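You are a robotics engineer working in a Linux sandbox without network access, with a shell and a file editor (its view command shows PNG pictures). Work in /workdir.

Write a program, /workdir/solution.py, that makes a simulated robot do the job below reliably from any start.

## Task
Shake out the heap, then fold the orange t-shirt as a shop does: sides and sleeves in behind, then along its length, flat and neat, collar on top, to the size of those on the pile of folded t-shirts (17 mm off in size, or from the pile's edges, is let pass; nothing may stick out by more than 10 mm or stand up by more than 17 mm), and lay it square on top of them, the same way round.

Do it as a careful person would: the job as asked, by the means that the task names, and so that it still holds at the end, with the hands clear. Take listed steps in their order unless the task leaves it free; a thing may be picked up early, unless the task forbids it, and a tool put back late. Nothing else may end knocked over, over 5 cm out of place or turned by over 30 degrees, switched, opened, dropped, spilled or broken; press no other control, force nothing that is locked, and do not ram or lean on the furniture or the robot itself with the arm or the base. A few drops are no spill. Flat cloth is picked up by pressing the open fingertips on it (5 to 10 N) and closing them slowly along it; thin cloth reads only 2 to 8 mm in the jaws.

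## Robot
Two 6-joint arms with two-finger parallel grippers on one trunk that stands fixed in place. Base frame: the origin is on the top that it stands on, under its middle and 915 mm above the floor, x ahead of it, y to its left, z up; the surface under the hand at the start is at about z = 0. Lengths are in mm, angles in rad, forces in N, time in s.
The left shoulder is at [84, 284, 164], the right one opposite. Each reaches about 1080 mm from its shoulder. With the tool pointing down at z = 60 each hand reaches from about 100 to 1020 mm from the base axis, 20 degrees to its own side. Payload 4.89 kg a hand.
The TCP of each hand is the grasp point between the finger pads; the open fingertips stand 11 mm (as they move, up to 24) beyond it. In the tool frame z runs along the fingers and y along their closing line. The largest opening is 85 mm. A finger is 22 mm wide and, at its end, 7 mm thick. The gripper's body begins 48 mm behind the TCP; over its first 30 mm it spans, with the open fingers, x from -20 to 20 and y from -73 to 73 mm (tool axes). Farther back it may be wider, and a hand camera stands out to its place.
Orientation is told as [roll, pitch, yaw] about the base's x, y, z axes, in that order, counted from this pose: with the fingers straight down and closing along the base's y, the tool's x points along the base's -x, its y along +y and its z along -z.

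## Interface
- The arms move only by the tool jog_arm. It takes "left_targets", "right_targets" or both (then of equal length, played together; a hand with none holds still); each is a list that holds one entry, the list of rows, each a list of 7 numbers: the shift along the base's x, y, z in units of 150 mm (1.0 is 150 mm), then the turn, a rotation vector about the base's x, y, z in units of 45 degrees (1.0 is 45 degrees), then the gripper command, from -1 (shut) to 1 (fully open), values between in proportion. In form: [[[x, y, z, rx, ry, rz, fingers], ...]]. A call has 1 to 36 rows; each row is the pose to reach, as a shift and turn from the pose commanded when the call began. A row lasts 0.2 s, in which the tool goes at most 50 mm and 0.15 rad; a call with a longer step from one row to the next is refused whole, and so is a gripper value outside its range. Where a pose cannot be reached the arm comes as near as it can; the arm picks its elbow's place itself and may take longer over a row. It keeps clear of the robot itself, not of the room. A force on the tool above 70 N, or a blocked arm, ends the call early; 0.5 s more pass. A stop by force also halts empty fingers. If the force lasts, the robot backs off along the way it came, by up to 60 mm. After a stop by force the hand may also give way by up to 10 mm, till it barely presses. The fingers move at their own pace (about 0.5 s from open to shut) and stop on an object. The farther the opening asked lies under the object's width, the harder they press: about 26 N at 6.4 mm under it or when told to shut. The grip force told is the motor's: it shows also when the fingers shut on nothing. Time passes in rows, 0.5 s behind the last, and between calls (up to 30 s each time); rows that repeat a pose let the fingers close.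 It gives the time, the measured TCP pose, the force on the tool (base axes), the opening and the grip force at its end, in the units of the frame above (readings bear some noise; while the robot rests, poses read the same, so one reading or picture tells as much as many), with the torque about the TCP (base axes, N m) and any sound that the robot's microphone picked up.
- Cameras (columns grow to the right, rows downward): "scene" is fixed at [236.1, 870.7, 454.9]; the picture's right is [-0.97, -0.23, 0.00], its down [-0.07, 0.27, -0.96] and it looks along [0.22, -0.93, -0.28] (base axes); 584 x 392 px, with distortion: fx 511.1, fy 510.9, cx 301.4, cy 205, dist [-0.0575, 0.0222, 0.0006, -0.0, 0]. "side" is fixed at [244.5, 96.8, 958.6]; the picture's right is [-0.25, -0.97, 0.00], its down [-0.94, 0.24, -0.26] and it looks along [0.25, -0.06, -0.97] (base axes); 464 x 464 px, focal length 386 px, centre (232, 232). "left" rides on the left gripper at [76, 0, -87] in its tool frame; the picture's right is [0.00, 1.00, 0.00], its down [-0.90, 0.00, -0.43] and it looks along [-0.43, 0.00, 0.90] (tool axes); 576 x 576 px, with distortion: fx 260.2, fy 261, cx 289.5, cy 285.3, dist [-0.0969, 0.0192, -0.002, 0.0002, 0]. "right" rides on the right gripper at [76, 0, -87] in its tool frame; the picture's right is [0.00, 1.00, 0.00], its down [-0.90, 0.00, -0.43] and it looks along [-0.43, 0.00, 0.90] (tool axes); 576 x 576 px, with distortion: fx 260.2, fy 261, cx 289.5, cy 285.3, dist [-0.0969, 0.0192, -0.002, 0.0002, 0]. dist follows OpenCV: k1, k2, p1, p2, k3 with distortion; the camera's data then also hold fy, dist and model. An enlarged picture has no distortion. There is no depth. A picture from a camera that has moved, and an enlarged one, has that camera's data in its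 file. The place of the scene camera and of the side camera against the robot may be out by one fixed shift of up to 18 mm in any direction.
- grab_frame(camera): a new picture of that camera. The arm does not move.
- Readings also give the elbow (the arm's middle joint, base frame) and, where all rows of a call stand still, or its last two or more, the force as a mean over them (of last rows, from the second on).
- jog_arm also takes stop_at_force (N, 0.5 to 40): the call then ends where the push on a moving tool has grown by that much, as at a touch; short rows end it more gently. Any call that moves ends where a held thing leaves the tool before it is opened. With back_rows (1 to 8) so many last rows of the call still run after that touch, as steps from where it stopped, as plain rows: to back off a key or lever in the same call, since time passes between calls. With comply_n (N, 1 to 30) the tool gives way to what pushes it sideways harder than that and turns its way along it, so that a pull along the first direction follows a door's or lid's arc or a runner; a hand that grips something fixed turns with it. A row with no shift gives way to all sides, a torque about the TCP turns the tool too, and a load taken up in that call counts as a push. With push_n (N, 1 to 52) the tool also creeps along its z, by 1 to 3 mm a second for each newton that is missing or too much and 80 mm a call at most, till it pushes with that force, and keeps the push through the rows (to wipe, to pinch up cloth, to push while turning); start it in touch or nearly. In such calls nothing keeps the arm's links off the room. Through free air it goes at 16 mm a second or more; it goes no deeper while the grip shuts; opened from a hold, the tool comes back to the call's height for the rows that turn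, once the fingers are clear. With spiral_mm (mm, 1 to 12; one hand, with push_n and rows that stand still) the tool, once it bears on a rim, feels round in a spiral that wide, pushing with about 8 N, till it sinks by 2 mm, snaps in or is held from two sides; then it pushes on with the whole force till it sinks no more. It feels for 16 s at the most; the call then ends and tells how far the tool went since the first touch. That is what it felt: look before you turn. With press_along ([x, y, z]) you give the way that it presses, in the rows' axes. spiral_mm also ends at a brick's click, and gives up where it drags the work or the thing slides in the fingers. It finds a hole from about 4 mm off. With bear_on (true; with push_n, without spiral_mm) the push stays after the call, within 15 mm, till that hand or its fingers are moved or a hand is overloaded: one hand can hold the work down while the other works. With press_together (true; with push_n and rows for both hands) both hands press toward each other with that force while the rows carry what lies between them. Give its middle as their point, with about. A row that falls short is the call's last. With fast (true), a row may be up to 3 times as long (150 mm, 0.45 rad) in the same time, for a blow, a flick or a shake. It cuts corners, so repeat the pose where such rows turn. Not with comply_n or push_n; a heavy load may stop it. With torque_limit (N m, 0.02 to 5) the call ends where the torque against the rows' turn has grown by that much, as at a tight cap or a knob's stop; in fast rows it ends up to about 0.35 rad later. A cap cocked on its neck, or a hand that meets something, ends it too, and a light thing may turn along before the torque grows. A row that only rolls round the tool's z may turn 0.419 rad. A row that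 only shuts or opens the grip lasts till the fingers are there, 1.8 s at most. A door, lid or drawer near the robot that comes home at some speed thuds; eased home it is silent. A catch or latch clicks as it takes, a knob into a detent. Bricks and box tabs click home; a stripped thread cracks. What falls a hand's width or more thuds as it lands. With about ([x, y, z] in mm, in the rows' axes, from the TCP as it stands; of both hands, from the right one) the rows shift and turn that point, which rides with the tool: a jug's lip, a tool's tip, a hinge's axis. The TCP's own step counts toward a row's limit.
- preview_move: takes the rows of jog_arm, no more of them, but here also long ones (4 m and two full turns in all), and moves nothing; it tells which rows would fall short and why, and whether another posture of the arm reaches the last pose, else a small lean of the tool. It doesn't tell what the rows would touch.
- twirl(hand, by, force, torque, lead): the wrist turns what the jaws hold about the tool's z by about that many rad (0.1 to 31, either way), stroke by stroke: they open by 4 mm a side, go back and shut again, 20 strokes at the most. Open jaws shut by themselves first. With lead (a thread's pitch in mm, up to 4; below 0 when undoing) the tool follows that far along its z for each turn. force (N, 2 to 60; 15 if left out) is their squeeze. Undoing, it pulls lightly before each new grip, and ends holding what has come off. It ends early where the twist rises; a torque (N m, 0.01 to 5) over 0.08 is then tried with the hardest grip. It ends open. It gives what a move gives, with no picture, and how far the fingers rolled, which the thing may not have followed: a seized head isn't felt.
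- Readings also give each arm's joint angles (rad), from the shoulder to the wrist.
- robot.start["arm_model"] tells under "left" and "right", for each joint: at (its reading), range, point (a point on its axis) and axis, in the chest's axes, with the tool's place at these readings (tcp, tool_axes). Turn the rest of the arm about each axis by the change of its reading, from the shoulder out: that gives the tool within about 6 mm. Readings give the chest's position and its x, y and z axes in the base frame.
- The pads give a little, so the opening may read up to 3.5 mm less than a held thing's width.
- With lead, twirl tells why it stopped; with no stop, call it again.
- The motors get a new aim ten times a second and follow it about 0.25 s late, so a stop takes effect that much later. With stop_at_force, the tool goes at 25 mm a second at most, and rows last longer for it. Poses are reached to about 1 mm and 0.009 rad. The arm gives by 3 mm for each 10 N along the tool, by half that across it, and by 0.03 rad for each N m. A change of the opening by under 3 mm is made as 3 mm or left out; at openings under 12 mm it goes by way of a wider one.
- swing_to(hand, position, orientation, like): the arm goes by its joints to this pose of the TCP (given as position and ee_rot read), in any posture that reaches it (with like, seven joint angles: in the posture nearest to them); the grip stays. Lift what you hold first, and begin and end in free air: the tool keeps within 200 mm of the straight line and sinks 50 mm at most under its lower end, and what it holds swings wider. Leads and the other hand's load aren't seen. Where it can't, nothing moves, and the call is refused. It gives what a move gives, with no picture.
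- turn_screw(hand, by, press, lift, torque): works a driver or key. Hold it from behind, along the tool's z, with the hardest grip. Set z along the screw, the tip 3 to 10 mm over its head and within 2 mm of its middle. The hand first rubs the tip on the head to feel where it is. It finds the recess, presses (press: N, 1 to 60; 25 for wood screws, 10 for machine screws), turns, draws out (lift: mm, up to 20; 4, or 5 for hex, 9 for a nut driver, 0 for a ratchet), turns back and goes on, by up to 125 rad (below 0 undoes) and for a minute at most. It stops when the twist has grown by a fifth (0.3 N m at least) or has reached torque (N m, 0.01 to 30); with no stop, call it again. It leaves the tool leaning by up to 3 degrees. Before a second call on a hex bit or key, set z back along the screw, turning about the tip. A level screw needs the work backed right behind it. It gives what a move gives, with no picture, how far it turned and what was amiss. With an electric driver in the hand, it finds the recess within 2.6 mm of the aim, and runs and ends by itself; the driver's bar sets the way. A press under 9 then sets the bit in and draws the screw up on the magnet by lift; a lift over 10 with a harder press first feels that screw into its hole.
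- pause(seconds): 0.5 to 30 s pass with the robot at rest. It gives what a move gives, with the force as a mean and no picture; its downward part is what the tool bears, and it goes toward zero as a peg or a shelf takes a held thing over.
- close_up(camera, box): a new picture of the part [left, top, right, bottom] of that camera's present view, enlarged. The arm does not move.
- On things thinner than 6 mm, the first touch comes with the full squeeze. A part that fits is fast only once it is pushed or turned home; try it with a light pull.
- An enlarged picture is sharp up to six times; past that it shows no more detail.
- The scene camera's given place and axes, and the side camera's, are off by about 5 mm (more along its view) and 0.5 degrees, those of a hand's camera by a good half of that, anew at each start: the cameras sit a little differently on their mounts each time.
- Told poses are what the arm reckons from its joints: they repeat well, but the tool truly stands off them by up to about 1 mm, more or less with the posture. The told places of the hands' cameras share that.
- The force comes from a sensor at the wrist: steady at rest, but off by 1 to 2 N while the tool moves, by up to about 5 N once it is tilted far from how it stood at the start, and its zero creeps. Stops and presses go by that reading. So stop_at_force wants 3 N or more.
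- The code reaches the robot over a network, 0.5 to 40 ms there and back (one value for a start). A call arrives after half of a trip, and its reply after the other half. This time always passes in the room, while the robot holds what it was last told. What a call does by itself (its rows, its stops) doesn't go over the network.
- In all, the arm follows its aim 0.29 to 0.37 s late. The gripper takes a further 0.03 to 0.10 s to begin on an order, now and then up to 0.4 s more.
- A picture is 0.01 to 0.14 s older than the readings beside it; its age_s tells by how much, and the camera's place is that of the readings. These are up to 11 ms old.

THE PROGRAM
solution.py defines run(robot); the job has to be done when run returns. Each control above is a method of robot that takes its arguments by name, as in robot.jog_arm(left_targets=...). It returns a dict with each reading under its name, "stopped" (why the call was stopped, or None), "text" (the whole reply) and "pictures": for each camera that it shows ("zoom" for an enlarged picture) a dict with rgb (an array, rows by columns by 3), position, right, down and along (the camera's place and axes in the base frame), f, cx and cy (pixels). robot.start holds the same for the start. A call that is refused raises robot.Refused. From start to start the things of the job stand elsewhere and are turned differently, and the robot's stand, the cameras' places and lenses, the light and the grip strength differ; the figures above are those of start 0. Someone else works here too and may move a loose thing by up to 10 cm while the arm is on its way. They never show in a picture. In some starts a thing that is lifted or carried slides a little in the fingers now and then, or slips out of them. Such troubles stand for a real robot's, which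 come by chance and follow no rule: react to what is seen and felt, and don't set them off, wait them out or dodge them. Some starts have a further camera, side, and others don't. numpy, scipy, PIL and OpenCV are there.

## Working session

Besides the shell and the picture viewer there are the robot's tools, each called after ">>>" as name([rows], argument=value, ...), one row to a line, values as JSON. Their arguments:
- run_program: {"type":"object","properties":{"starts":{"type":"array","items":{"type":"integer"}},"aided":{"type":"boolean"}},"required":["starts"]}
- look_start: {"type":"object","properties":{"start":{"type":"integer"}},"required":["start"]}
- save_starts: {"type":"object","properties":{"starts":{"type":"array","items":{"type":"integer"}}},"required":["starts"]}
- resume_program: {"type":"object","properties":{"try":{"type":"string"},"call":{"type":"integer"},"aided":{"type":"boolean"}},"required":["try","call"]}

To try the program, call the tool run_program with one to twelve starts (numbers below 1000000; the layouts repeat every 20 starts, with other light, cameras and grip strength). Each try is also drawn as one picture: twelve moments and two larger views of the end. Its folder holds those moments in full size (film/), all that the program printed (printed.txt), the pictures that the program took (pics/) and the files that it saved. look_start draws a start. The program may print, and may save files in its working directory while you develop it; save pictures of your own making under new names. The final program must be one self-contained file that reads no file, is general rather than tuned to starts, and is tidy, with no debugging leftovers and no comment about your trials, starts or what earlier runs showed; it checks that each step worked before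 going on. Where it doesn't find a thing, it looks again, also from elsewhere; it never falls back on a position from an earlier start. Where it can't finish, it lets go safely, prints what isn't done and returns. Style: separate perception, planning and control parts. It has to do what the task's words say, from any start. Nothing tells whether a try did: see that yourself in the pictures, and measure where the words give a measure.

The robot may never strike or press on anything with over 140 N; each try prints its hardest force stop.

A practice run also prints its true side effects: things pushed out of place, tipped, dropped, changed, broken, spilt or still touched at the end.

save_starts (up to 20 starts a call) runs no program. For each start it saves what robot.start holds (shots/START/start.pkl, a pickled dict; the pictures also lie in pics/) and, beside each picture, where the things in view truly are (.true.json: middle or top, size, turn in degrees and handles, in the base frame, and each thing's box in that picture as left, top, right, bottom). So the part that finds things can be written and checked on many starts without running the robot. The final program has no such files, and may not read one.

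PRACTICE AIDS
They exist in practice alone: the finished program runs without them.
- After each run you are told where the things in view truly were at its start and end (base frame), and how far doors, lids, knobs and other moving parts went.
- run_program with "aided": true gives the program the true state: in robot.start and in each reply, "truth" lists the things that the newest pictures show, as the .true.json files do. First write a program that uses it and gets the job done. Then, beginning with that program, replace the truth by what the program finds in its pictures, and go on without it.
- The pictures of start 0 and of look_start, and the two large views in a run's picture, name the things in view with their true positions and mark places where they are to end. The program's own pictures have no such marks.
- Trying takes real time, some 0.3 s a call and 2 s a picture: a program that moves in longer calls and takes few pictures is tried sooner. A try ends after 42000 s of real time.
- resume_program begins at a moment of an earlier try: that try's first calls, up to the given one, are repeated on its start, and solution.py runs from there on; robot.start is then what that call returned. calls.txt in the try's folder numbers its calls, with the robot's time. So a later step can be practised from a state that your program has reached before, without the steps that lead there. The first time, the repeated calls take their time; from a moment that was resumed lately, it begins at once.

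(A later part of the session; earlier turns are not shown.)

```bash
cd /workdir && cat src/c_arms.py src/d_plan.py
```

```text
# ---------------------------------------------------------------- planning
# A hand's state is [x, y, z, yaw, lean x, lean y, opening]: the fingers point down, turned by
# yaw about the vertical, then swung towards the horizontal direction lean by its length.

TOOL_DOWN = np.diag([-1.0, 1.0, -1.0])
OPEN = 85.0


def state(xy, z, yaw=0.0, opening=OPEN, lean=(0.0, 0.0)):
    return np.array([xy[0], xy[1], z, yaw, lean[0], lean[1], opening], float)


def changed(s, by=(0, 0, 0), **new):
    """A copy of a hand's state, shifted and with some of its parts replaced."""
    s = s.copy()
    s[:len(by)] += by
    for name, value in new.items():
        s[{"xy": slice(0, 2), "z": 2, "yaw": 3, "lean": slice(4, 6), "opening": 6}[name]] = value
    return s


def attitude(s):
    return Rotation.from_rotvec([s[5], -s[4], 0.0]) * Rotation.from_rotvec([0.0, 0.0, s[3]])


def tip_reach(opening):
    """How far the fingertips stand beyond the tool's point."""
    return float(np.interp(opening, [0, 15, 30, 45, 60, 85], [24.2, 24.2, 23.8, 21.8, 19.0, 10.9]))


def fingertips(point, yaw, lean=(0.0, 0.0), opening=0.0):
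    """The state that puts the middle between the fingertips at a point."""
    s = state(point[:2], point[2], yaw, opening, lean)
    return changed(s, attitude(s).apply([0, 0, tip_reach(opening)]))


def gaps(a, a_radii, b, b_radii):
    """The least gap between two sets of capsules, each given by its two ends and its radius."""
    u, v = (a[:, 1] - a[:, 0])[:, None], (b[:, 1] - b[:, 0])[None]
    w = a[:, None, 0] - b[None, :, 0]
    uu, uv, vv = (u * u).sum(-1) + 1e-6, (u * v).sum(-1), (v * v).sum(-1) + 1e-6
    uw, vw = (u * w).sum(-1), (v * w).sum(-1)
    s = np.clip((uv * vw - vv * uw) / (uu * vv - uv * uv + 1e-6), 0, 1)
    t = np.clip((uv * s + vw) / vv, 0, 1)
    s = np.clip((uv * t - uw) / uu, 0, 1)
    return (np.linalg.norm(w + s[..., None] * u - t[..., None] * v, axis=-1) - a_radii[:, None] - b_radii).min()


class Arm:
    """One arm, elbow up, as a chain of capsules."""

    RADII = np.array([62, 60, 50, 58, 42, 42, 42, 42, 26, 22, 16.0])
    POST, POST_RADIUS = np.array([[[0, 0, 0], [0, 0, 900.0]]]), np.array([45.0])

    def __init__(self, start, hand):
        model = start["arm_model"][hand]
        points = np.array(model["point"]) + start["chest position"]
        across = np.array(model["axis"][1])
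        self.side, self.base = SIDE[hand], points[0]
        self.upper, self.fore = (np.linalg.norm(np.cross(points[j] - points[i], across)) for i, j in ((1, 3), (3, 4)))
        self.offsets = (points[[1, 4, 5]] - self.base) @ across
        self.link = abs((points[6] - points[5]) @ model["axis"][5])
        self.tool = (np.array(model["tcp"]) + start["chest position"] - points[5]) @ model["tool_axes"][2]

    def shape(self, s):
        """The capsules for a hand's state, and the room left to the arm's own limits."""
        p = s[:3]
        x, y, z = (attitude(s).as_matrix() @ TOOL_DOWN).T
        wrist = p - self.tool * z
        radius = np.linalg.norm((wrist - self.base)[:2])
        azimuth = heading(wrist - self.base) - np.arcsin(np.clip(self.offsets[2] / radius, -1, 1))
        out = np.array([np.cos(azimuth), np.sin(azimuth), 0.0])
        across = np.array([-out[1], out[0], 0.0])
        ahead = unit(np.cross(z, across))
        knee = wrist - self.link * ahead
        r, h = (knee - self.base) @ out, knee[2] - self.base[2]
        span = np.hypot(r, h)
        bend = np.arccos(np.clip((span ** 2 - self.upper ** 2 - self.fore ** 2) / (2 * self.upper * self.fore), -1, 1))
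        slope = np.arctan2(r, h) - np.arctan2(self.fore * np.sin(bend), self.upper + self.fore * np.cos(bend))
        elbow = self.base + self.upper * (np.sin(slope) * out + [0, 0, np.cos(slope)])
        root = knee + across * (self.offsets[1] - self.offsets[2])
        offset = self.offsets[0] * across
        parts = np.array([
            (self.base * [1, 1, 0], self.base), (self.base, self.base + offset), (self.base + offset, elbow + offset),
            (elbow + offset, elbow), (elbow, root), (root + 15 * self.side * across, knee),
            (knee - 15 * ahead, wrist), (wrist - 15 * z, p - 85 * z),
            (p - 55 * z + 48 * y, p - 55 * z - 48 * y), (p - 95 * z + 30 * x, p - 95 * z + 76 * x),
            (p + s[6] / 2 * y, p - s[6] / 2 * y)])
        roll = np.arctan2(-x @ np.cross(ahead, z), -x @ ahead)
        roll = s[3] - azimuth + wrap(roll - s[3] + azimuth)
        room = min(self.upper + self.fore - span + 5, span - 145, radius - abs(self.offsets[2]),
                   200 * (3.05 - abs(roll)), 200 * (slope + 1.6), 100 * (0.95 - abs(z @ across)),
                   gaps(parts[5:], self.RADII[5:], parts[:3], self.RADII[:3]),
                   gaps(parts[2:], self.RADII[2:], self.POST, self.POST_RADIUS) + 10,
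                   (parts[4:10, :, 2].min(1) - self.RADII[4:10]).min() + 10)
        return parts, room


def route(start, legs, step):
    """Both hands' rows through the legs. A leg gives states by hand, and may set its "step" or "rows"."""
    rows = {hand: [start[hand]] for hand in HANDS}
    for leg in legs:
        moves = {hand: leg.get(hand, rows[hand][-1]) - rows[hand][-1] for hand in HANDS}
        pace, twist = leg.get("step", step), 0.42 if step > 50 else 0.14
        need = max(max(np.linalg.norm(m[:3]) / pace, (abs(m[3]) + np.linalg.norm(m[4:6])) / twist) for m in moves.values())
        count = max(int(np.ceil(need - 1e-6)), leg.get("rows", 1))
        for hand in HANDS:
            first = rows[hand][-1]
            rows[hand] += [changed(first + moves[hand] * k / count, opening=(first + moves[hand])[6]) for k in range(1, count + 1)]
    return {hand: np.array(rows[hand][1:]) for hand in HANDS}


class Body:
    """Both arms, for telling how much room a path leaves them."""

    SAFE = 12.0

    def __init__(self, start):
        self.arms = {hand: Arm(start, hand) for hand in HANDS}

    def rooms(self, path, lag=1):
        """The room in each row, also if one arm runs so many rows behind the other."""
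        shapes = {hand: [self.arms[hand].shape(s) for s in path[hand]] for hand in HANDS}
        rooms, count = [room for hand in HANDS for _, room in shapes[hand]], len(path["left"])
        for i in range(count):
            for j in range(max(i - lag, 0), min(i + lag + 1, count)):
                rooms.append(gaps(shapes["left"][i][0], Arm.RADII, shapes["right"][j][0], Arm.RADII) + (-5 if i == j else 10))
        return np.array(rooms)

    def room(self, plan):
        start = {hand: plan.grips[hand].hover() if hand in plan.grips else parked(hand) for hand in HANDS}
        legs = [{}, {hand: grip.pose(grip.opening) for hand, grip in plan.grips.items()}]
        legs += [leg for stage, _ in plan.stages() for leg in stage] + plan.release()
        return self.rooms(route(start, [{hand: leg[hand] for hand in HANDS if hand in leg} for leg in legs], 90.0), 0).min()

    def choose(self, groups):
        """From the first group of plans that has a safe one, the first with ample room, else the roomiest."""
        for plans in groups:
            best, most = None, self.SAFE
            for plan in plans:
                room = self.room(plan)
                if room > self.SAFE + 12:
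                    return plan
                if room > most:
                    best, most = plan, room
            if best is not None:
                return best
        return None


MIDDLE = np.array([375.0, 25.0])  # of the free counter between the arms
AHEAD, LEFT = np.eye(2)
SHIFT_IN_FOLD = 5.0  # a fold's outer edge ends this far short of where the cloth is mirrored


def parked(hand):
    return state((380, SIDE[hand] * 430), 430)


def viewpoint(hand, aside=190.0):
    return state(MIDDLE + [15, 15 + SIDE[hand] * aside], 470)


class Grip:
    """A hold on the cloth's edge: one finger bears on the cloth, the other sweeps the edge up against it."""

    PRESS = 2.0

    def __init__(self, edge, out, bite=20.0, gap=12.0, slant=0.0, thickness=0.0, floor=0.0, share=0.5):
        self.anchor, self.out, self.bite, self.opening = edge - bite * out, out, bite, bite + gap
        self.slant, self.thickness, self.floor, self.yaw = slant, thickness, floor, 0.0
        self.share = share

    def pose(self, opening, lift=0.0):
        across = np.r_[self.out * np.cos(self.slant), -np.sin(self.slant)]
        z = self.floor + max((opening + 7) * np.sin(self.slant), self.thickness) + opening / self.opening - self.PRESS
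        return fingertips(np.r_[self.anchor, z + lift] + across * max(opening, 2) * self.share, self.yaw, -self.out * self.slant, opening)

    def hover(self):
        return self.pose(self.opening, 45.0)


def with_yaws(grips, spin=0.0):
    """The grips, by hand, with each choice of yaws that lets the fingers close across the edge."""
    def choices(hand):
        easy = -SIDE[hand] * 0.7 - spin / 2
        first = easy + wrap(2 * (heading(normal(grips[hand].out)) - easy)) / 2
        return first, first - np.pi * np.sign(first - easy + 1e-9)

    for yaws in itertools.product(*map(choices, grips)):
        chosen = {hand: copy.copy(grip) for hand, grip in grips.items()}
        for grip, yaw in zip(chosen.values(), yaws):
            grip.yaw = yaw
        yield chosen


def sweep(ends, opening=22.0, beyond=12.0):
    """Legs that open the fingers and wipe the held edge flat. ends: hand -> point, way, yaw, lean, bite."""
    def leg(share, width):
        return {hand: fingertips(point + np.r_[way, 0] * (width / 2 - 2 + share * (bite + beyond)), yaw, lean, width)
                for hand, (point, way, yaw, lean, bite) in ends.items()}

    last = leg(1.0, opening)
    return [leg(0.0, 16.0), leg(0.1, opening), leg(0.55, opening), last, {hand: changed(s, (0, 0, 40)) for hand, s in last.items()}]


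class Dangle:
    """One hand shakes the shirt out in the air and trails it on the counter towards its own side."""

    def __init__(self, grips):
        self.grips, (self.hand,) = grips, grips
        self.end = state((330, SIDE[self.hand] * 300), 60, opening=0)

    def stages(self):
        hand, side = self.hand, SIDE[self.hand]
        lifted = changed(self.grips[hand].pose(0), (0, 0, 150))
        top = state((330, -side * 170), 620, -side * 1.05, 0, turn(-side * 0.96)[:, 0] * 0.78)
        yield [{hand: lifted, "step": 75}, {hand: top, "step": 110}, *({hand: changed(top, (0, 0, dz))} for dz in (60, -70, 60, -70, 60, -40)),
               {hand: changed(top, (0, -side * 50, -80)), "rows": 2}, {hand: self.end, "step": 80}], 140.0

    def release(self):
        return [{self.hand: changed(self.end, opening=50), "rows": 2}, {self.hand: changed(self.end, (0, 0, 60), opening=50)}]


class Relay:
    """Both hands lift the shirt, shake it taut between them and trail it flat on the counter."""

    def __init__(self, grips, spin, drag, end, hang, span, name="tips"):
        self.grips, self.spin, self.drag, self.end, self.hang, self.span, self.name = grips, spin, drag, end, hang, span, name
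        self.between = grips["left"].anchor - grips["right"].anchor
        self.start = grips["right"].anchor + self.between / 2

    def hands(self, middle, z, share=1.0):
        span = np.linalg.norm(self.between) * (1 - share) + self.span * share
        half = turn(self.spin * share) @ unit(self.between) * span / 2
        return {hand: fingertips(np.r_[middle + SIDE[hand] * half, z], grip.yaw + self.spin * share) for hand, grip in self.grips.items()}

    def stages(self):
        touch = np.clip(self.end - self.drag * (self.hang + CFG["drag"]), (150, -230), (600, 250))
        over, top = (MIDDLE + touch) / 2, self.hang + 75
        yield [self.hands(self.start, 70, 0.0), *(self.hands(self.start + (over - self.start) * k, 70 + (top - 70) * k, k)
                                                  for k in np.linspace(0, 1, 6)[1:])], 110.0
        yield [*(self.hands(over, top + dz) for dz in (40, -45, 40, -45, 40, 0)), {**self.hands(touch, self.hang + 20), "rows": 5},
               {**self.hands(self.end - self.drag * 20, 25), "step": 70}, {**self.hands(self.end, 4), "rows": 2}], 110.0

    def release(self):
        ends = {}
        for hand, s in self.hands(self.end, 4).items():
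            grip = self.grips[hand]
            way = turn(self.spin) @ grip.out
            ends[hand] = np.r_[s[:2], 4], way * (-1 if way @ self.drag < -0.7 else 1), s[3], (0, 0), min(grip.bite, 20)
        return sweep(ends)


def askew(between):
    """How far the line from the right hand to the left one is turned from the robot's own."""
    return wrap(heading(between) - np.pi / 2)


# Ways to lay the shirt flat, best first: its collar's heading and its middle. The first is the one for folding.
LAYOUTS = ((np.pi, MIDDLE), (1.3, MIDDLE - [15, 30]), (-1.3, MIDDLE - [15, 30]), (0.0, MIDDLE))


def relays_by_pattern(outline, lay, prefer):
    """Relays by the hem's corners or by the shoulders that lay the shirt face down, best first."""
    u = CFG["shoulder"]
    holds = {"hem": (HEM_CORNER - [15, 0], -1), "shoulders": (np.array([u, np.interp(u, [51, 138, 252], [0, -42, -107])]), 1),
             "seams": (SHOULDER, 1)}
    edges = {name: [free_edge(outline, lay, site * [side, 1], sign * lay.up) for side in (1, -1)] for name, (site, sign) in holds.items()}
    names = sorted((name for name in holds if all(edge is not None for edge in edges[name])), key=lambda name: (name == 'hem') != (prefer == 'hem'))
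    for (angle, middle), name in itertools.product(LAYOUTS, names):
        (site, sign), up = holds[name], turn(angle)[:, 0]
        spin = wrap(angle - heading(lay.up) + np.pi * outline.shows_front)
        from_middle = sign * (site[1] + LENGTH / 2) - 20
        for order in (edges[name], edges[name][::-1]):
            first = askew(order[0] - order[1])
            if max(abs(first), abs(first + spin)) < 2.2:
                yield [Relay(grips, spin, sign * up, middle + sign * up * from_middle, LENGTH / 2 + from_middle, 2 * site[0] + 2, name)
                       for grips in with_yaws({hand: Grip(edge, sign * lay.up) for hand, edge in zip(HANDS, order)}, spin)]


def free_edge(outline, lay, site, out):
    """Where a site on the pattern's edge lies on the outline; None if it does not lie bare there."""
    near = np.linalg.norm(lay.place(FABRIC) - lay.flat(site), axis=1) < 26
    covered = np.count_nonzero(near & (np.linalg.norm(FABRIC - site, axis=1) > 45)) > 14
    edge = outline.rim(lay.flat(site) - 25 * out, out)
    stretch = lay.flat(EDGE[np.linalg.norm(EDGE - site, axis=1) < 30])
    if covered or np.linalg.norm(edge - lay.flat(site)) > 14 or np.mean(abs(outline.depth(stretch))) > 8:
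        return None
    return edge


def tip_grip(outline, point):
    end, out = outline.tip(point)
    if CFG["tip"] == "ridge":
        return Grip(end - 23 * out + 20 * normal(out), normal(out), 20.0, 25.0, share=0.0)
    return Grip(end, out, 30.0, 16.0)


def loose_relays(grips, held=None):
    """Relays for holds at unknown places of the shirt; held is a grip, by hand, that is already made."""
    both = {**grips, **(held or {})}
    between = both["left"].anchor - both["right"].anchor
    span = np.linalg.norm(between) + (20 if held else 10)
    ways = [(-AHEAD, MIDDLE + [x, -15], 320.0) for x in (-95, -75, -55)] if held else [(AHEAD, MIDDLE + [195, 45], 440.0)]
    for drag, end, hang in ways:
        yield [Relay({**both, **chosen}, -askew(between), drag, end, hang, span) for chosen in with_yaws(grips, -askew(between))]


def relays_by_corners(outline):
    """Relays by two neighbouring corners of a shirt that lies spread but pleated."""
    corners = outline.corners()
    pairs = [sorted(pair, key=lambda p: -p[1]) for pair in zip(corners, np.roll(corners, -1, 0))]
    for pair in sorted(pairs, key=lambda pair: abs(np.linalg.norm(pair[0] - pair[1]) - 330)):
        grips = {hand: tip_grip(outline, point) for hand, point in zip(HANDS, pair)}
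        if 200 < np.linalg.norm(pair[0] - pair[1]) < 440:
            yield from loose_relays(grips)


class Fold:
    """Both hands turn a part of the shirt over a line and lay it on the rest."""

    def __init__(self, grips, out, level, rest, rise=0.8):
        self.grips, self.out, self.level, self.rest, self.rise = grips, out, level + SHIFT_IN_FOLD, rest, rise

    def point(self, grip, angle):
        radius = grip.anchor @ self.out - self.level
        return np.r_[grip.anchor - self.out * radius * (1 - np.cos(angle)), self.rise * radius * np.sin(angle) + self.rest * angle / np.pi]

    def stages(self):
        yield [{hand: fingertips(self.point(grip, angle), grip.yaw, -grip.out * grip.slant) for hand, grip in self.grips.items()}
               for angle in np.linspace(0, np.pi, 11)[1:]], 45.0

    def release(self):
        return sweep({hand: (self.point(grip, np.pi), grip.out - 2 * (grip.out @ self.out) * self.out, grip.yaw, -grip.out * grip.slant, grip.bite)
                      for hand, grip in self.grips.items()}, 26.0, 18.0)


def side_folds(outline, lay, side, half_width, rest):
    """Folds of one side and its sleeve, held at the hem's corner and at the cuff."""
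    out = side * lay.across
    sites = (HEM_CORNER + [0, 15], CUFF + CFG["cuff"] * (SLEEVE_TIP - CUFF))
    edges = [outline.rim(lay.flat((side * 110, v)), out) for _, v in sites]
    yield [Fold(grips, out, lay.shift @ out + half_width, rest) for order in (edges, edges[::-1])
           for grips in with_yaws({hand: Grip(edge, out) for hand, edge in zip(HANDS, order)})]


def end_grips(outline, block, out, **kind):
    """Grips near the two corners at one end of a folded shirt."""
    inner = [block.at(0, side * (block.width / 2 - 21)) + out * (block.length / 2 - 70) for side in (1, -1)]
    return {hand: Grip(outline.rim(point, out), out, **kind) for hand, point in zip(HANDS, sorted(inner, key=lambda p: -p[1]))}


def length_folds(outline, strip, length):
    """Folds of the hem's half on the collar's half."""
    level = -strip.at(strip.length / 2 - length) @ strip.up
    grips = end_grips(outline, strip, -strip.up, bite=24.0, gap=14.0, slant=CFG["hem_slant"], thickness=2.0)
    yield [Fold(chosen, -strip.up, level, 11.0, 0.7) for chosen in with_yaws(grips)]


class Carry:
    """Both hands lift the folded shirt by its open end and trail it on the pile, which turns it face up."""

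    EASY_LEANS = np.array([[0.0, 0.0], [0.0, 0.0], [0.3, 0.0]])  # before the pile, at the first touch and at the end

    def __init__(self, grips, packet, pile):
        self.grips, self.packet, self.pile = grips, packet, pile
        self.spin = wrap(heading(pile.up) - heading(-packet.up))
        self.hang = np.mean([(grip.anchor - packet.middle) @ packet.up for grip in grips.values()]) + packet.length / 2
        self.aside = {hand: (grip.anchor - packet.middle) @ -packet.left for hand, grip in grips.items()}
        self.leans = np.array([[[-0.3, 0.0], [-0.7, 0.0], [0.3, 0.0]], [[-0.3, 0.2], [-0.7, 0.4], [0.2, 0.3]]])

    def lean(self, hand, phase):
        return turn(heading(self.pile.up)) @ [np.interp(phase, (-2, -1, 0, 1), np.r_[0, part]) for part in self.leans[HANDS.index(hand)].T]

    def point(self, hand, share):
        """On the way from the first touch to the end."""
        along = -self.pile.length / 2 - CFG["lead"]
        along += share * (self.hang - self.packet.length / 2 - along + CFG["onward"])
        return np.r_[self.pile.at(along, self.aside[hand]), self.pile.top + 9 + (1 - share) * self.hang]

    def laying(self, share, lift=0.0):
        return {hand: fingertips(self.point(hand, share) + [0, 0, lift], grip.yaw + self.spin, self.lean(hand, share))
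                for hand, grip in self.grips.items()}

    def hanging(self, middle, share, phase):
        across = turn(self.spin * share) @ -self.packet.left
        return {hand: fingertips(np.r_[middle + across * self.aside[hand], self.pile.top + self.hang + 40], grip.yaw + self.spin * share,
                                 self.lean(hand, phase)) for hand, grip in self.grips.items()}

    def stages(self):
        def rising(grip, k):
            point = np.r_[grip.anchor - grip.out * self.hang * (1 - np.cos(k * np.pi / 2)), 6 + self.hang * np.sin(k * np.pi / 2) * (0.75 + 0.25 * k)]
            return fingertips(point, grip.yaw, -grip.out * grip.slant * (1 - k))

        foot = self.packet.at(-self.packet.length / 2)
        yield [*({hand: rising(grip, k) for hand, grip in self.grips.items()} for k in np.linspace(0, 1, 6)[1:]), self.hanging(foot, 0, -2)], 40.0
        yield [self.hanging(self.pile.middle + [-10, -150], 0.8, -1), self.hanging(self.pile.at(-70, -35), 1, -0.3), self.laying(0, 30), {"rows": 2}], 40.0
        yield [self.laying(share) for share in np.linspace(0, 1, 5)], 30.0

    def release(self):
        return sweep({hand: (self.point(hand, 1), self.pile.up, grip.yaw + self.spin, self.lean(hand, 1), grip.bite)
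                      for hand, grip in self.grips.items()}, 22.0, 2.0)

    def fit_leans(self, body):
        """Leans the hands as little as lets both arms reach the pile."""
        def faults(leans):
            self.leans = leans.reshape(2, 3, 2)
            _, (over, _), (down, _) = self.stages()
            legs = over[:3] + down + self.release()[3:]
            rooms = body.rooms({hand: [leg[hand] for leg in legs] for hand in HANDS}, 0)
            return np.r_[np.clip(body.SAFE + 14 - rooms, 0, None), ((self.leans - self.EASY_LEANS) * [[2, 4], [2, 5], [6, 8]]).ravel()]

        self.leans = least_squares(faults, self.leans.ravel(), max_nfev=25).x.reshape(2, 3, 2)
        return self


def carries(outline, packet, pile, body):
    grips = end_grips(outline, packet, packet.up, bite=CFG["bite"], gap=14.0, slant=CFG["slant"], thickness=5.0)
    yield (Carry(chosen, packet, pile).fit_leans(body) for chosen in with_yaws(grips))
```

```bash
cd /workdir && cat src/e_rig.py src/f_job.py dev/hooks.py dev/cfg.py build.sh
```

```text
# ---------------------------------------------------------------- control

class Rig:
    """Moves both hands along checked paths and keeps track of what they were told."""

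    def __init__(self, robot):
        self.robot, self.reply, self.body = robot, robot.start, Body(robot.start)
        self.at = {hand: state((0, 0), 0, opening=min(OPEN, robot.start[hand + "_width"])) for hand in HANDS}
        self.adopt_measured()

    def adopt_measured(self):
        for hand in HANDS:
            turned = Rotation.from_euler("xyz", self.reply[hand + "_ee_rot"])
            fingers = turned.apply([0, 0, -1.0])
            s = changed(self.at[hand], lean=unit(fingers[:2]) * np.arccos(np.clip(-fingers[2], -1, 1)))
            s[:3] = self.reply[hand + "_position"]
            s[3] += (attitude(s).inv() * turned).as_rotvec()[2]
            self.at[hand] = s

    def width(self, hand):
        return self.reply[hand + "_width"]

    def force(self, hand):
        return np.array(self.reply[hand + "_ft_force"])

    def picture(self, hand):
        return self.robot.grab_frame(camera=hand)["pictures"][hand]

    def clear(self, path):
        return self.body.rooms(path).min() >= min(Body.SAFE - 4, self.body.rooms(route(self.at, [{}], 1.0)).min() - 1)

    def play(self, path, **options):
        """Runs a path. Gives why it ended early, or None."""
        moving = [hand for hand in HANDS if not np.allclose(path[hand], self.at[hand])] or HANDS
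        done, count = 0, len(path["left"])
        while done < count:
            end = min(done + 36, count)
            while max(abs(path[hand][done:end, 3] - self.at[hand][3]).max() for hand in moving) > 2.6:
                end -= 1
            targets = {hand + "_targets": [[self.row(hand, s) for s in path[hand][done:end]]] for hand in moving}
            self.reply = self.robot.jog_arm(**targets, **options)
            self.at = {hand: path[hand][end - 1].copy() for hand in HANDS}
            trouble = self.reply["stopped"] or ("out of reach" if "out of reach" in self.reply["text"] else None)
            if trouble:
                self.reply = self.robot.pause(seconds=0.5)
                self.adopt_measured()
                return trouble
            done = end
        return None

    def row(self, hand, s):
        turned = (attitude(s) * attitude(self.at[hand]).inv()).as_rotvec()
        return [*((s[:3] - self.at[hand][:3]) / 150).tolist(), *(turned / (np.pi / 4)).tolist(),
                float(np.clip(s[6] / OPEN * 2 - 1, -1, 1))]

    def move(self, *legs, step=45.0, **options):
        """Runs the legs if they are clear; steps of over 50 mm make a fast move."""
        path = route(self.at, legs, step)
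        if not self.clear(path):
            raise Setback("the arms have no room for a move")
        trouble = self.play(path, **options, **({"fast": True} if step > 50 else {}))
        if trouble and "stop_at_force" not in options:
            raise Setback(trouble)
        return trouble

    def travel(self, goals, step=110.0):
        """Takes free hands to their goals: together, in turn, or by way of their own sides."""
        raised = {hand: changed(self.at[hand], z=max(self.at[hand][2], 110)) for hand in goals}
        above = {hand: changed(goals[hand], z=max(goals[hand][2], 110)) for hand in goals}
        aside = {hand: state((380, SIDE[hand] * 330), 380, opening=goals[hand][6]) for hand in goals}
        in_turn = [[{hand: above[hand]} for hand in order if hand in goals] for order in (HANDS, HANDS[::-1])]
        for middle in ([above], *in_turn, [aside, above], *([aside, *legs] for legs in in_turn)):
            legs, now = [], dict(self.at)
            for leg in (raised, *middle, goals):
                if not all(np.allclose(s, now[hand]) for hand, s in leg.items()):
                    legs.append(leg)
                    now.update(leg)
            if not legs:
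                return
            if self.clear(route(self.at, legs, step)):
                self.move(*legs, step=step)
                return
        raise Setback("the arms have no way to a place")


COUNTER, BESIDE = Grid((60, 644), (-400, 400)), Grid((60, 560), (280, 800))


class Job:
    """The steps of the task, each one checked before the next."""

    def __init__(self, robot):
        self.rig = Rig(robot)
        self.body = self.rig.body

    def look(self, z=3.0):
        self.rig.travel({hand: viewpoint(hand) for hand in HANDS})
        return Outline([self.rig.picture(hand) for hand in HANDS], COUNTER, z)

    def pile_views(self):
        pictures = []
        for place in ((400, 420), (380, 620)):
            self.rig.travel({"left": state(place, 380), "right": viewpoint("right")})
            pictures.append(self.rig.picture("left"))
        return pictures

    def find_pile(self):
        pile = find_pile(self.pile_views(), BESIDE)
        if pile is None:
            raise Setback("the pile was not found")
        log("pile", pile.middle.round(), np.degrees(heading(pile.up)).round(1), round(pile.width), round(pile.length), pile.top, TRUTH.get("folded blue t-shirt"))
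        heights = []
        for side in (1, -1):
            above = fingertips(np.r_[pile.at(75, side * 60), pile.top + 30], 0.0, opening=15.0)
            self.rig.travel({"left": above})
            if self.rig.move({"left": changed(above, (0, 0, -45))}, step=5.0, stop_at_force=3.0):
                heights.append(self.rig.at["left"][2] - tip_reach(15))
            say(self.rig, "touch")
            self.rig.move({"left": above})
        log("heights", heights)
        pile.top = max(heights) if heights else pile.top + 10
        return pile

    def pinch(self, grips, others=()):
        self.rig.travel({**dict(others), **{hand: grip.hover() for hand, grip in grips.items()}})
        self.rig.move({hand: grip.pose(grip.opening, 12) for hand, grip in grips.items()},
                      {"rows": 2, **{hand: grip.pose(grip.opening) for hand, grip in grips.items()}},
                      *({hand: grip.pose(grip.opening * share) for hand, grip in grips.items()} for share in (0.75, 0.5, 0.25, 0, 0)))
        say(self.rig, "pinched")
        self.check_hold(grips)

    def check_hold(self, hands):
        if any(self.rig.width(hand) < 0.6 for hand in hands):
            raise Setback("the fingers do not hold the cloth")

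    def run_stages(self, plan):
        for k, (legs, step) in enumerate(plan.stages()):
            self.rig.move(*legs, step=step)
            say(self.rig, f"{type(plan).__name__} {k}")
            if isinstance(plan, Carry) or (isinstance(plan, Fold) and plan.rest > 10):
                peek(self.rig, f"{type(plan).__name__}{k}")
            self.check_hold(plan.grips)

    def perform(self, plan):
        if plan is None:
            raise Setback("the arms cannot reach the shirt")
        self.pinch(plan.grips)
        if isinstance(plan, Carry):
            peek(self.rig, "Carry_")
        self.run_stages(plan)
        self.rig.move(*plan.release())

    def let_go(self):
        """Lowers whatever is held on the counter and opens the fingers."""
        holding = [hand for hand in HANDS if self.rig.at[hand][6] < 5 and self.rig.width(hand) > 0.6]
        if holding and max(self.rig.at[hand][2] for hand in holding) > 90:
            spots = {hand: state(MIDDLE + [-30, SIDE[hand] * 130 * (len(holding) - 1)], 60, opening=0) for hand in holding}
            self.rig.travel({**{hand: parked(hand) for hand in HANDS}, **spots}, 80.0)
        self.rig.move({"rows": 3, **{hand: changed(s, opening=50) for hand, s in self.rig.at.items()}})

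    def shake_out(self, outline):
        """Dangles the shirt by one tip after another till it lies long, then spreads it between two."""
        hand = "right" if outline.sharpest()[0][1] < 150 else "left"
        tips = outline.sharpest()[:40:4]
        for round_ in range(4):
            plan = self.body.choose(map(Dangle, with_yaws({hand: tip_grip(outline, tip)})) for tip in tips)
            if plan is None:
                raise Setback("the arms cannot reach the shirt")
            snap(outline, None, [plan.grips[hand].anchor], "dangle " + hand)
            self.pinch(plan.grips, {OTHER[hand]: parked(OTHER[hand])})
            self.run_stages(plan)
            held, hand = hand, OTHER[hand]
            self.rig.travel({hand: viewpoint(hand)})
            outline = Outline([self.rig.picture(hand)], COUNTER)
            reach = np.linalg.norm(outline.edge - plan.end[:2], axis=1)
            tips = outline.edge[np.argsort(-reach)[:24:4]]
            log("    reach", reach.max())
            if reach.max() > (420, 380, 380, 300)[round_]:
                break
            self.rig.move(*plan.release())
        else:
            raise Setback("the shirt does not come apart")
        holding, grip = Grip(plan.end[:2], SIDE[held] * LEFT, 0.0), tip_grip(outline, tips[0])
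        relay = self.body.choose(loose_relays({hand: grip}, {held: holding}))
        if relay is None:
            raise Setback("the arms cannot reach the shirt")
        snap(outline, None, [grip.anchor], f"reach {reach.max():.0f}")
        self.pinch({hand: relay.grips[hand]})
        self.run_stages(relay)
        self.rig.move(*relay.release())

    def spread(self):
        """Brings the shirt to lie flat, face down, with its collar towards the robot."""
        prefer, relays = "shoulders", 0
        for turn_ in range(9):
            outline = self.look()
            lay = read_lay(outline) if outline.area > 45000 else None
            try:
                plan = None
                if lay is not None and lay.matched > 550:
                    off = outline.depth(lay.flat(EDGE))
                    body, sleeves = abs(off[BODY_EDGE]).max(), abs(off[~BODY_EDGE]).max()
                    text = f"m{lay.matched:.0f} b{body:.0f} s{sleeves:.0f} f{outline.shows_front:d}"
                    if not outline.shows_front and lay.up @ AHEAD < -0.9 and body < 12 + 2 * relays and sleeves < 8 + 8 * relays:
                        snap(outline, lay, [], text + " flat")
                        return outline, lay
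                    plan = self.body.choose(relays_by_pattern(outline, lay, prefer))
                    if plan is not None:
                        prefer, relays = "shoulders" if plan.name == "hem" else "hem", relays + 1
                        text += f" {plan.name[:3]} {np.degrees(plan.spin):.0f} {plan.drag.round().astype(int)}"
                else:
                    text = f"m{lay.matched if lay else 0:.0f} a{outline.area / 1000:.0f}"
                if plan is None and np.ptp(outline.edge, axis=0).max() > 420 and outline.area > 45000:
                    plan = self.body.choose(relays_by_corners(outline))
                    text += " corners"
                if plan is None:
                    self.shake_out(outline)
                else:
                    snap(outline, lay, [grip.anchor for grip in plan.grips.values()], text)
                    self.perform(plan)
            except Setback as setback:
                log("SETBACK", setback)
                self.let_go()
        raise Setback("the shirt does not lie flat")

    def fold(self, outline, lay, pile):
        for side, rest in ((1, 7.0), (-1, 9.0)):
            plan = self.body.choose(side_folds(outline, lay, side, CFG["width"] / 2, rest))
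            snap(outline, lay, [grip.anchor for grip in plan.grips.values()] if plan else [], f"side {side} cuff {CFG['cuff']}")
            self.perform(plan)
            outline = self.look()
            lay = snug(outline, lay)
            log("    side", [round(side * lay.own(outline.rim(lay.flat((0, v)), side * lay.across))[0]) for v in np.arange(-425, -30, 35)])
        strip = box_round(outline.points, lay.up)
        plan = self.body.choose(length_folds(outline, strip, CFG["length"]))
        snap(outline, None, [grip.anchor for grip in plan.grips.values()] if plan else [], f"strip {strip.width:.0f} x {strip.length:.0f}", [strip])
        self.perform(plan)
        outline = self.look(6.0)
        return outline, box_round(outline.points, strip.up)

    def place(self, outline, packet, pile):
        plan = self.body.choose(carries(outline, packet, pile, self.body))
        snap(outline, None, [grip.anchor for grip in plan.grips.values()] if plan else [], f"packet {packet.width:.0f} x {packet.length:.0f}", [packet])
        zoom(self.rig, "left", [*packet.middle, 5], 150, "packet")
        if plan is not None:
            log("leans", np.degrees(plan.leans).round().tolist(), self.body.room(plan))
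        self.perform(plan)
        peek(self.rig, "Carry3")
        outline = Outline(self.pile_views(), BESIDE, pile.top + 5)
        laid = box_round(outline.points, pile.up)
        off = laid.middle - pile.middle
        snap(outline, None, [], f"{laid.width:.0f} x {laid.length:.0f} off {off @ pile.up:.0f} {off @ pile.left:.0f} {np.degrees(heading(laid.up) - heading(pile.up)):.0f}", [laid, pile])
        zoom(self.rig, "left", [*pile.middle, 45], 150, "laid")
        zoom(self.rig, "scene", [*pile.middle, 45], 150, "laid_scene")

    def do(self):
        pile = self.find_pile()
        outline, lay = self.spread()
        self.place(*self.fold(outline, lay, pile), pile)


def run(robot):
    job = Job(Spy(robot))
    try:
        job.do()
    except Setback as setback:
        log("GAVE UP", setback)
        print("Not done:", setback)
        job.let_go()
    except Exception:
        import traceback
        log(traceback.format_exc())
        print("error")
import os, time, pickle
_T0 = time.time()
def log(*a):
    with open("log.txt", "a") as f: print(*a, file=f)
def _start():
    import re
    m = re.search(r"start(\d+)", os.getcwd())
    return int(m[1]) if m else 0
START = _start()
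TRUTH = {}
def truth_of(r):
    t = r.get("truth")
    if t:
        for o in (t["things"] if isinstance(t, dict) else t): TRUTH[o["name"]] = o
def say(rig, tag=""):
    r = rig.reply
    log(f"[{tag}] t={r['clock']:.1f} real={time.time()-_T0:.0f}", *[f"{h[0].upper()} {np.round(r[h + '_position']).astype(int).tolist()} F{r[h + '_ft_force']} w{r[h + '_width']}" for h in HANDS])
def tell():
    o = TRUTH.get("orange t-shirt")
    if o: log("    truth", np.array(o["own_corners"]).astype(int).tolist(), "neck", o["neck"], "open", o["lies_open"], "top", o["top_z"], {k: v for k, v in o.items() if k not in ("own_corners", "neck", "lies_open", "top_z", "name", "centre", "box")})
class Spy:
    def __init__(s, robot): s._r, s.n = robot, 0; truth_of(robot.start)
    def __getattr__(s, k):
        v = getattr(s._r, k)
        if k in ("start", "Refused"): return v
        def f(**kw):
            s.n += 1
            r = v(**kw); truth_of(r)
            bad = [l for l in r["text"].splitlines() if "reach" in l or "sound" in l]
            if r.get("stopped") or bad: log("    !!", s.n, f"t={r['clock']:.1f}", (r.get("stopped") or "")[:150], *[b[:170] for b in bad])
            return r
        return f
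def zoom(rig, cam, point, half, name):
    pic = rig.robot.start["pictures"].get(cam) if cam in ("scene", "side") else None
    pic = pic or rig.robot.grab_frame(camera=cam)["pictures"][cam]
    u, v = project(pic, np.array(point, float)); r = half * pic["f"] / np.linalg.norm(np.array(point) - pic["position"])
    H, W = pic["rgb"].shape[:2]
    box = [int(max(0, u - r)), int(max(0, v - r)), int(min(W, u + r)), int(min(H, v + r))]
    try: cv2.imwrite(name + ".png", rig.robot.close_up(camera=cam, box=box)["pictures"]["zoom"]["rgb"][:, :, ::-1])
    except rig.robot.Refused as e: log("zoom refused", e)
_N = [0]
def snap(o, lay=None, marks=(), text="", rings=()):
    _N[0] += 1
    im = cv2.resize(o.rgb[:, :, ::-1], None, fx=1.5, fy=1.5, interpolation=cv2.INTER_CUBIC)
    px = lambda P: tuple(np.rint((o.grid.cells(np.asarray(P, float))[::-1] + 0.5) * 1.5 - 0.5).astype(int).tolist())
    for p in o.edge[::2]: cv2.circle(im, px(p), 0, (255, 255, 255), -1)
    if lay is not None:
        for u, p in zip(EDGE[::2], lay.place(EDGE)[::2]): cv2.circle(im, px(p), 1, (255, 0, 0) if u[1] < -430 else (0, 160, 0) if u[1] > -45 else (0, 0, 0), -1)
    for p in marks: cv2.circle(im, px(p), 5, (0, 255, 255), 1)
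    for b in rings: cv2.polylines(im, [np.array([px(b.at(a * b.length / 2, s * b.width / 2)) for a, s in ((1, 1), (1, -1), (-1, -1), (-1, 1))])], True, (255, 255, 0), 1)
    text = f"s{START} v{_N[0]} {text}"
    cv2.putText(im, text, (4, im.shape[0] - 8), 0, 0.6, (0, 0, 0), 3); cv2.putText(im, text, (4, im.shape[0] - 8), 0, 0.6, (0, 255, 255), 1)
    cv2.imwrite(f"v{_N[0]:02d}.png", im); log(f"  v{_N[0]}", text); tell()
def load_pic(path):
    import json
    p = json.load(open(path[:-4] + ".json")); p["rgb"] = cv2.imread(path)[:, :, ::-1].copy()
    return p

def peek(rig, name):
    mid = (rig.at["left"][:3] + rig.at["right"][:3]) / 2
    if name in ("Carry0", "Carry1"): zoom(rig, "scene", mid - [0, 0, 120], 190, name + "_scene")
    else:
        for h in HANDS: zoom(rig, h, rig.at[h][:3] + attitude(rig.at[h]).apply([0, 0, -18]), 60, f"{name}_{h}")
        zoom(rig, "scene", mid - [0, 0, 20], 150, name + "_scene")
    tell()
_K = [0, 2, 4, 7, 9, 15, 5, 10, 11, 16, 6, 13].index(START) if START in [0, 2, 4, 7, 9, 15, 5, 10, 11, 16, 6, 13] else START % 12
CFG = dict(drag=25.0, shoulder=(108, 138, 165)[_K % 3], tip=("ridge", "edge")[_K % 2], cuff=(0.3, 0.6, 0.85)[_K // 4], hem_slant=(0.0, 0.1)[_K // 2 % 2],
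           bite=(32.0, 38.0)[_K % 2], slant=(0.1, 0.22)[_K // 2 % 2], lead=10.0, onward=0.0, width=186.0, length=225.0)
log(CFG)
#!/bin/sh
cd /workdir
if [ "$1" = final ]; then cat src/*.py > solution.py; else cat src/*.py dev/hooks.py dev/cfg.py $2 > solution.py; fi
python3 -c "compile(open('/workdir/solution.py').read(),'s','exec')" && wc -l solution.py
```

```bash
cd /workdir; ls runs; cat dev/vm.py dev/mont.py dev/mock.py
```

```text
002_start0
003_start2
003_start8
004_start0
004_start2
004_start4
004_start7
005_start0
005_start10
005_start11
005_start13
005_start15
005_start16
005_start2
005_start4
005_start5
005_start6
005_start7
005_start9
006_start0
006_start10
006_start11
006_start13
006_start15
006_start16
006_start2
006_start4
006_start5
006_start6
006_start7
006_start9
007_start0
008_start15
009_start15
010_start0
010_start10
010_start11
010_start13
010_start15
010_start16
010_start2
010_start4
010_start5
010_start6
010_start7
010_start9
# vm.py out cols scale run start:v1,v2,...   (montage of cropped v pictures)
import sys,cv2,numpy as np,glob
out,cols,scale,run=sys.argv[1],int(sys.argv[2]),float(sys.argv[3]),sys.argv[4]
ims=[]
for a in sys.argv[5:]:
    s,_,v=a.partition(':'); fs=sorted(glob.glob(f'/workdir/runs/{run}_start{s}/v*.png'))
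    if v:
        sel=[]
        for p in v.split(','):
            if '-' in p[1:]: lo,hi=p.split('-'); sel+=fs[int(lo)-1:int(hi)]
            else: sel.append(fs[int(p)-1] if int(p)>0 else fs[int(p)])
        fs=sel
    for f in fs:
        im=cv2.imread(f)
        if im.shape[1]==600:
            txt=im[-26:,:480].copy(); im=im[:,45:525].copy(); im[-26:]=txt
        im=cv2.resize(im,(int(480*scale),int(438*scale)),interpolation=cv2.INTER_AREA); ims.append(im)
while len(ims)%cols: ims.append(np.zeros_like(ims[0]))
cv2.imwrite(out,np.vstack([np.hstack(ims[i:i+cols]) for i in range(0,len(ims),cols)]))
import sys,cv2,numpy as np,glob,os
# usage: mont.py out.png cols size files...
out,cols,size=sys.argv[1],int(sys.argv[2]),int(sys.argv[3])
ims=[]
for f in sys.argv[4:]:
    im=cv2.imread(f)
    if im is None: continue
    s=size/max(im.shape[:2]); im=cv2.resize(im,None,fx=s,fy=s,interpolation=cv2.INTER_AREA if s<1 else cv2.INTER_CUBIC)
    cv2.putText(im,os.path.basename(f)[:-4],(4,16),0,0.5,(0,0,0),3);cv2.putText(im,os.path.basename(f)[:-4],(4,16),0,0.5,(0,255,255),1)
    ims.append(im)
H=max(i.shape[0] for i in ims);W=max(i.shape[1] for i in ims)
ims=[cv2.copyMakeBorder(i,0,H-i.shape[0],0,W-i.shape[1],0) for i in ims]
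cols=min(cols,len(ims))
while len(ims)%cols: ims.append(np.zeros_like(ims[0]))
cv2.imwrite(out,np.vstack([np.hstack(ims[r:r+cols]) for r in range(0,len(ims),cols)]))
# dry run without physics: the drawn shirt follows the plans ideally.  usage: mock.py start [angle] [front]
import sys,os,pickle,numpy as np,cv2,json,glob,time
S=int(sys.argv[1]); D=f'/tmp/mock_start{S}'
os.makedirs(D,exist_ok=True); os.chdir(D); os.system(f'rm -f {D}/*')
exec(compile(open('/workdir/solution.py').read(),'solution.py','exec'))
Rot=Rotation
st=pickle.load(open(f'/workdir/shots/{S%20}/start.pkl','rb'))
for cam in ('side','scene','left'):
    b=[o for o in json.load(open(f'/workdir/shots/{S%20}/pics/000_{cam}.true.json'))['things'] if 'blue' in o['name']]
    if b: break
PILE=Block(np.array(b[0]['centre'][:2]),turn(np.radians(b[0]['yaw']+90))[:,0],178,220)
FINE=np.array([(u,v) for u in np.arange(-258,259,2.) for v in np.arange(-438,3,2.) if cv2.pointPolygonTest(PATTERN.astype(np.float32),(u,v),False)>=0])
INK=(abs(FINE[:,0])<60)&(abs(FINE[:,1]+172)<40)
W=dict(P=(FINE-[0,-218])*[0.35,0.45]+[345,80],front=False,n=0)
def render(pos):
    im=np.zeros((800,1400,3),np.uint8); im[:]=(220,170,110)
    def px(P,z): k=(pos[2]-0)/(pos[2]-z); P=(P-pos[:2])*k; return np.stack([700-P[:,1],400-P[:,0]],1).astype(np.int32)
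    cv2.fillPoly(im,[px(np.array([PILE.at(a,s) for a,s in ((-110,89),(-110,-89),(90,-89),(110,-50),(98,0),(110,50),(90,89))]),32)],(95,110,130))
    for p in px(W['P'],W.get('z',3)): cv2.circle(im,tuple(p.tolist()),2,(200,90,35),-1)
    if W['front']:
        for p in px(W['P'][INK],3): cv2.circle(im,tuple(p.tolist()),2,(60,70,80),-1)
    return dict(rgb=im,position=pos,right=np.array([0,-1,0.]),down=np.array([-1,0,0.]),along=np.array([0,0,-1.]),f=pos[2],cx=700,cy=400)
class R:
    class Refused(Exception): pass
    def __init__(s): s.start=st; s.r=dict(st,text='',stopped=None); s.n=0
    def jog_arm(s,left_targets=None,right_targets=None,fast=False,stop_at_force=None,**kw):
        s.n+=1; r=dict(s.r,stopped='touch' if stop_at_force else None)
        for h,t in (('left',left_targets),('right',right_targets)):
            if t is None: continue
            a=np.vstack([np.zeros(7),t[0]]); assert len(a)<=37 and np.isfinite(a).all() and abs(a[:,6]).max()<=1
            assert np.linalg.norm(np.diff(a[:,:3],axis=0),axis=1).max()*150<=(150 if fast else 50),('long',s.n)
            q=Rot.from_rotvec(a[:,3:6]*np.pi/4); assert (q[1:]*q[:-1].inv()).magnitude().max()<=(0.45 if fast else 0.15),('turn',s.n)
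            p=np.array(r[h+'_position'])+a[-1,:3]*150
            if stop_at_force and p[2]<66: p[2]=66
            r[h+'_position']=list(p); r[h+'_ee_rot']=list((q[-1]*Rot.from_euler('xyz',r[h+'_ee_rot'])).as_euler('xyz')); r[h+'_width']=max(2,(a[-1,6]+1)*42.5); n=len(a)-1
        r['clock']+=n*0.2+0.5; s.r=r; return r
    def pause(s,seconds): s.r=dict(s.r,stopped=None); return s.r
    def grab_frame(s,camera): return dict(s.r,pictures={camera:render(np.array(s.r.get(camera+'_position',[300,300,900.]))+[0,0,87])})
zoom=lambda *a:None
_rs=Job.run_stages
def run_stages(self,plan):
    _rs(self,plan); log('    ROOM',round(self.body.room(plan)),{h:round(np.degrees(g.yaw)) for h,g in plan.grips.items()})
    if isinstance(plan,Dangle): W['P']=(FINE-[0,-436])[:,::-1]*[0.3,1][::-1]; W['P']=np.c_[330+FINE[:,0]*0.25,plan.end[1]+SIDE[plan.hand]*(FINE[:,1]*1.1+20)]
    elif isinstance(plan,Relay):
        if plan.name!='tips':
            up=plan.drag*(1 if plan.name!='hem' else -1); v=-416 if plan.name=='hem' else np.interp(plan.span/2-1,[51,138,252],[0,-42,-107])-20
            W['P']=plan.end+np.outer(FINE[:,1]-v,up)+np.outer(FINE[:,0],-normal(up)); W['front']=False
        else:
            l=Lay(np.radians(float(sys.argv[2])) if len(sys.argv)>2 else -2.2,(0,0)); l.shift=np.array([310,40])-l.flat((0,-215))+np.array([0,0])
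            W['P']=Lay(l.angle,l.shift,((-AHEAD,-255),) ).place(FINE); W['front']=len(sys.argv)>3
    elif isinstance(plan,Fold):
        W['P']=W['P']-np.clip(2*(W['P']@plan.out-plan.level+5),0,None)[:,None]*plan.out+np.clip(W['P']@plan.out-plan.level+5,0,10)[:,None]*plan.out
    else:
        d=W['P']-plan.packet.middle; W['P']=PILE.middle+np.outer(d@plan.packet.up,PILE.up)+np.outer(d@plan.packet.left,PILE.left); W['z']=47
Job.run_stages=run_stages
r=R(); t=time.time(); run(r); print('clock',round(r.r['clock']),'calls',r.n,'cpu',round(time.time()-t))
os.system(r"grep -v '^\[' log.txt | grep -v '!!' | cut -c1-170")
```

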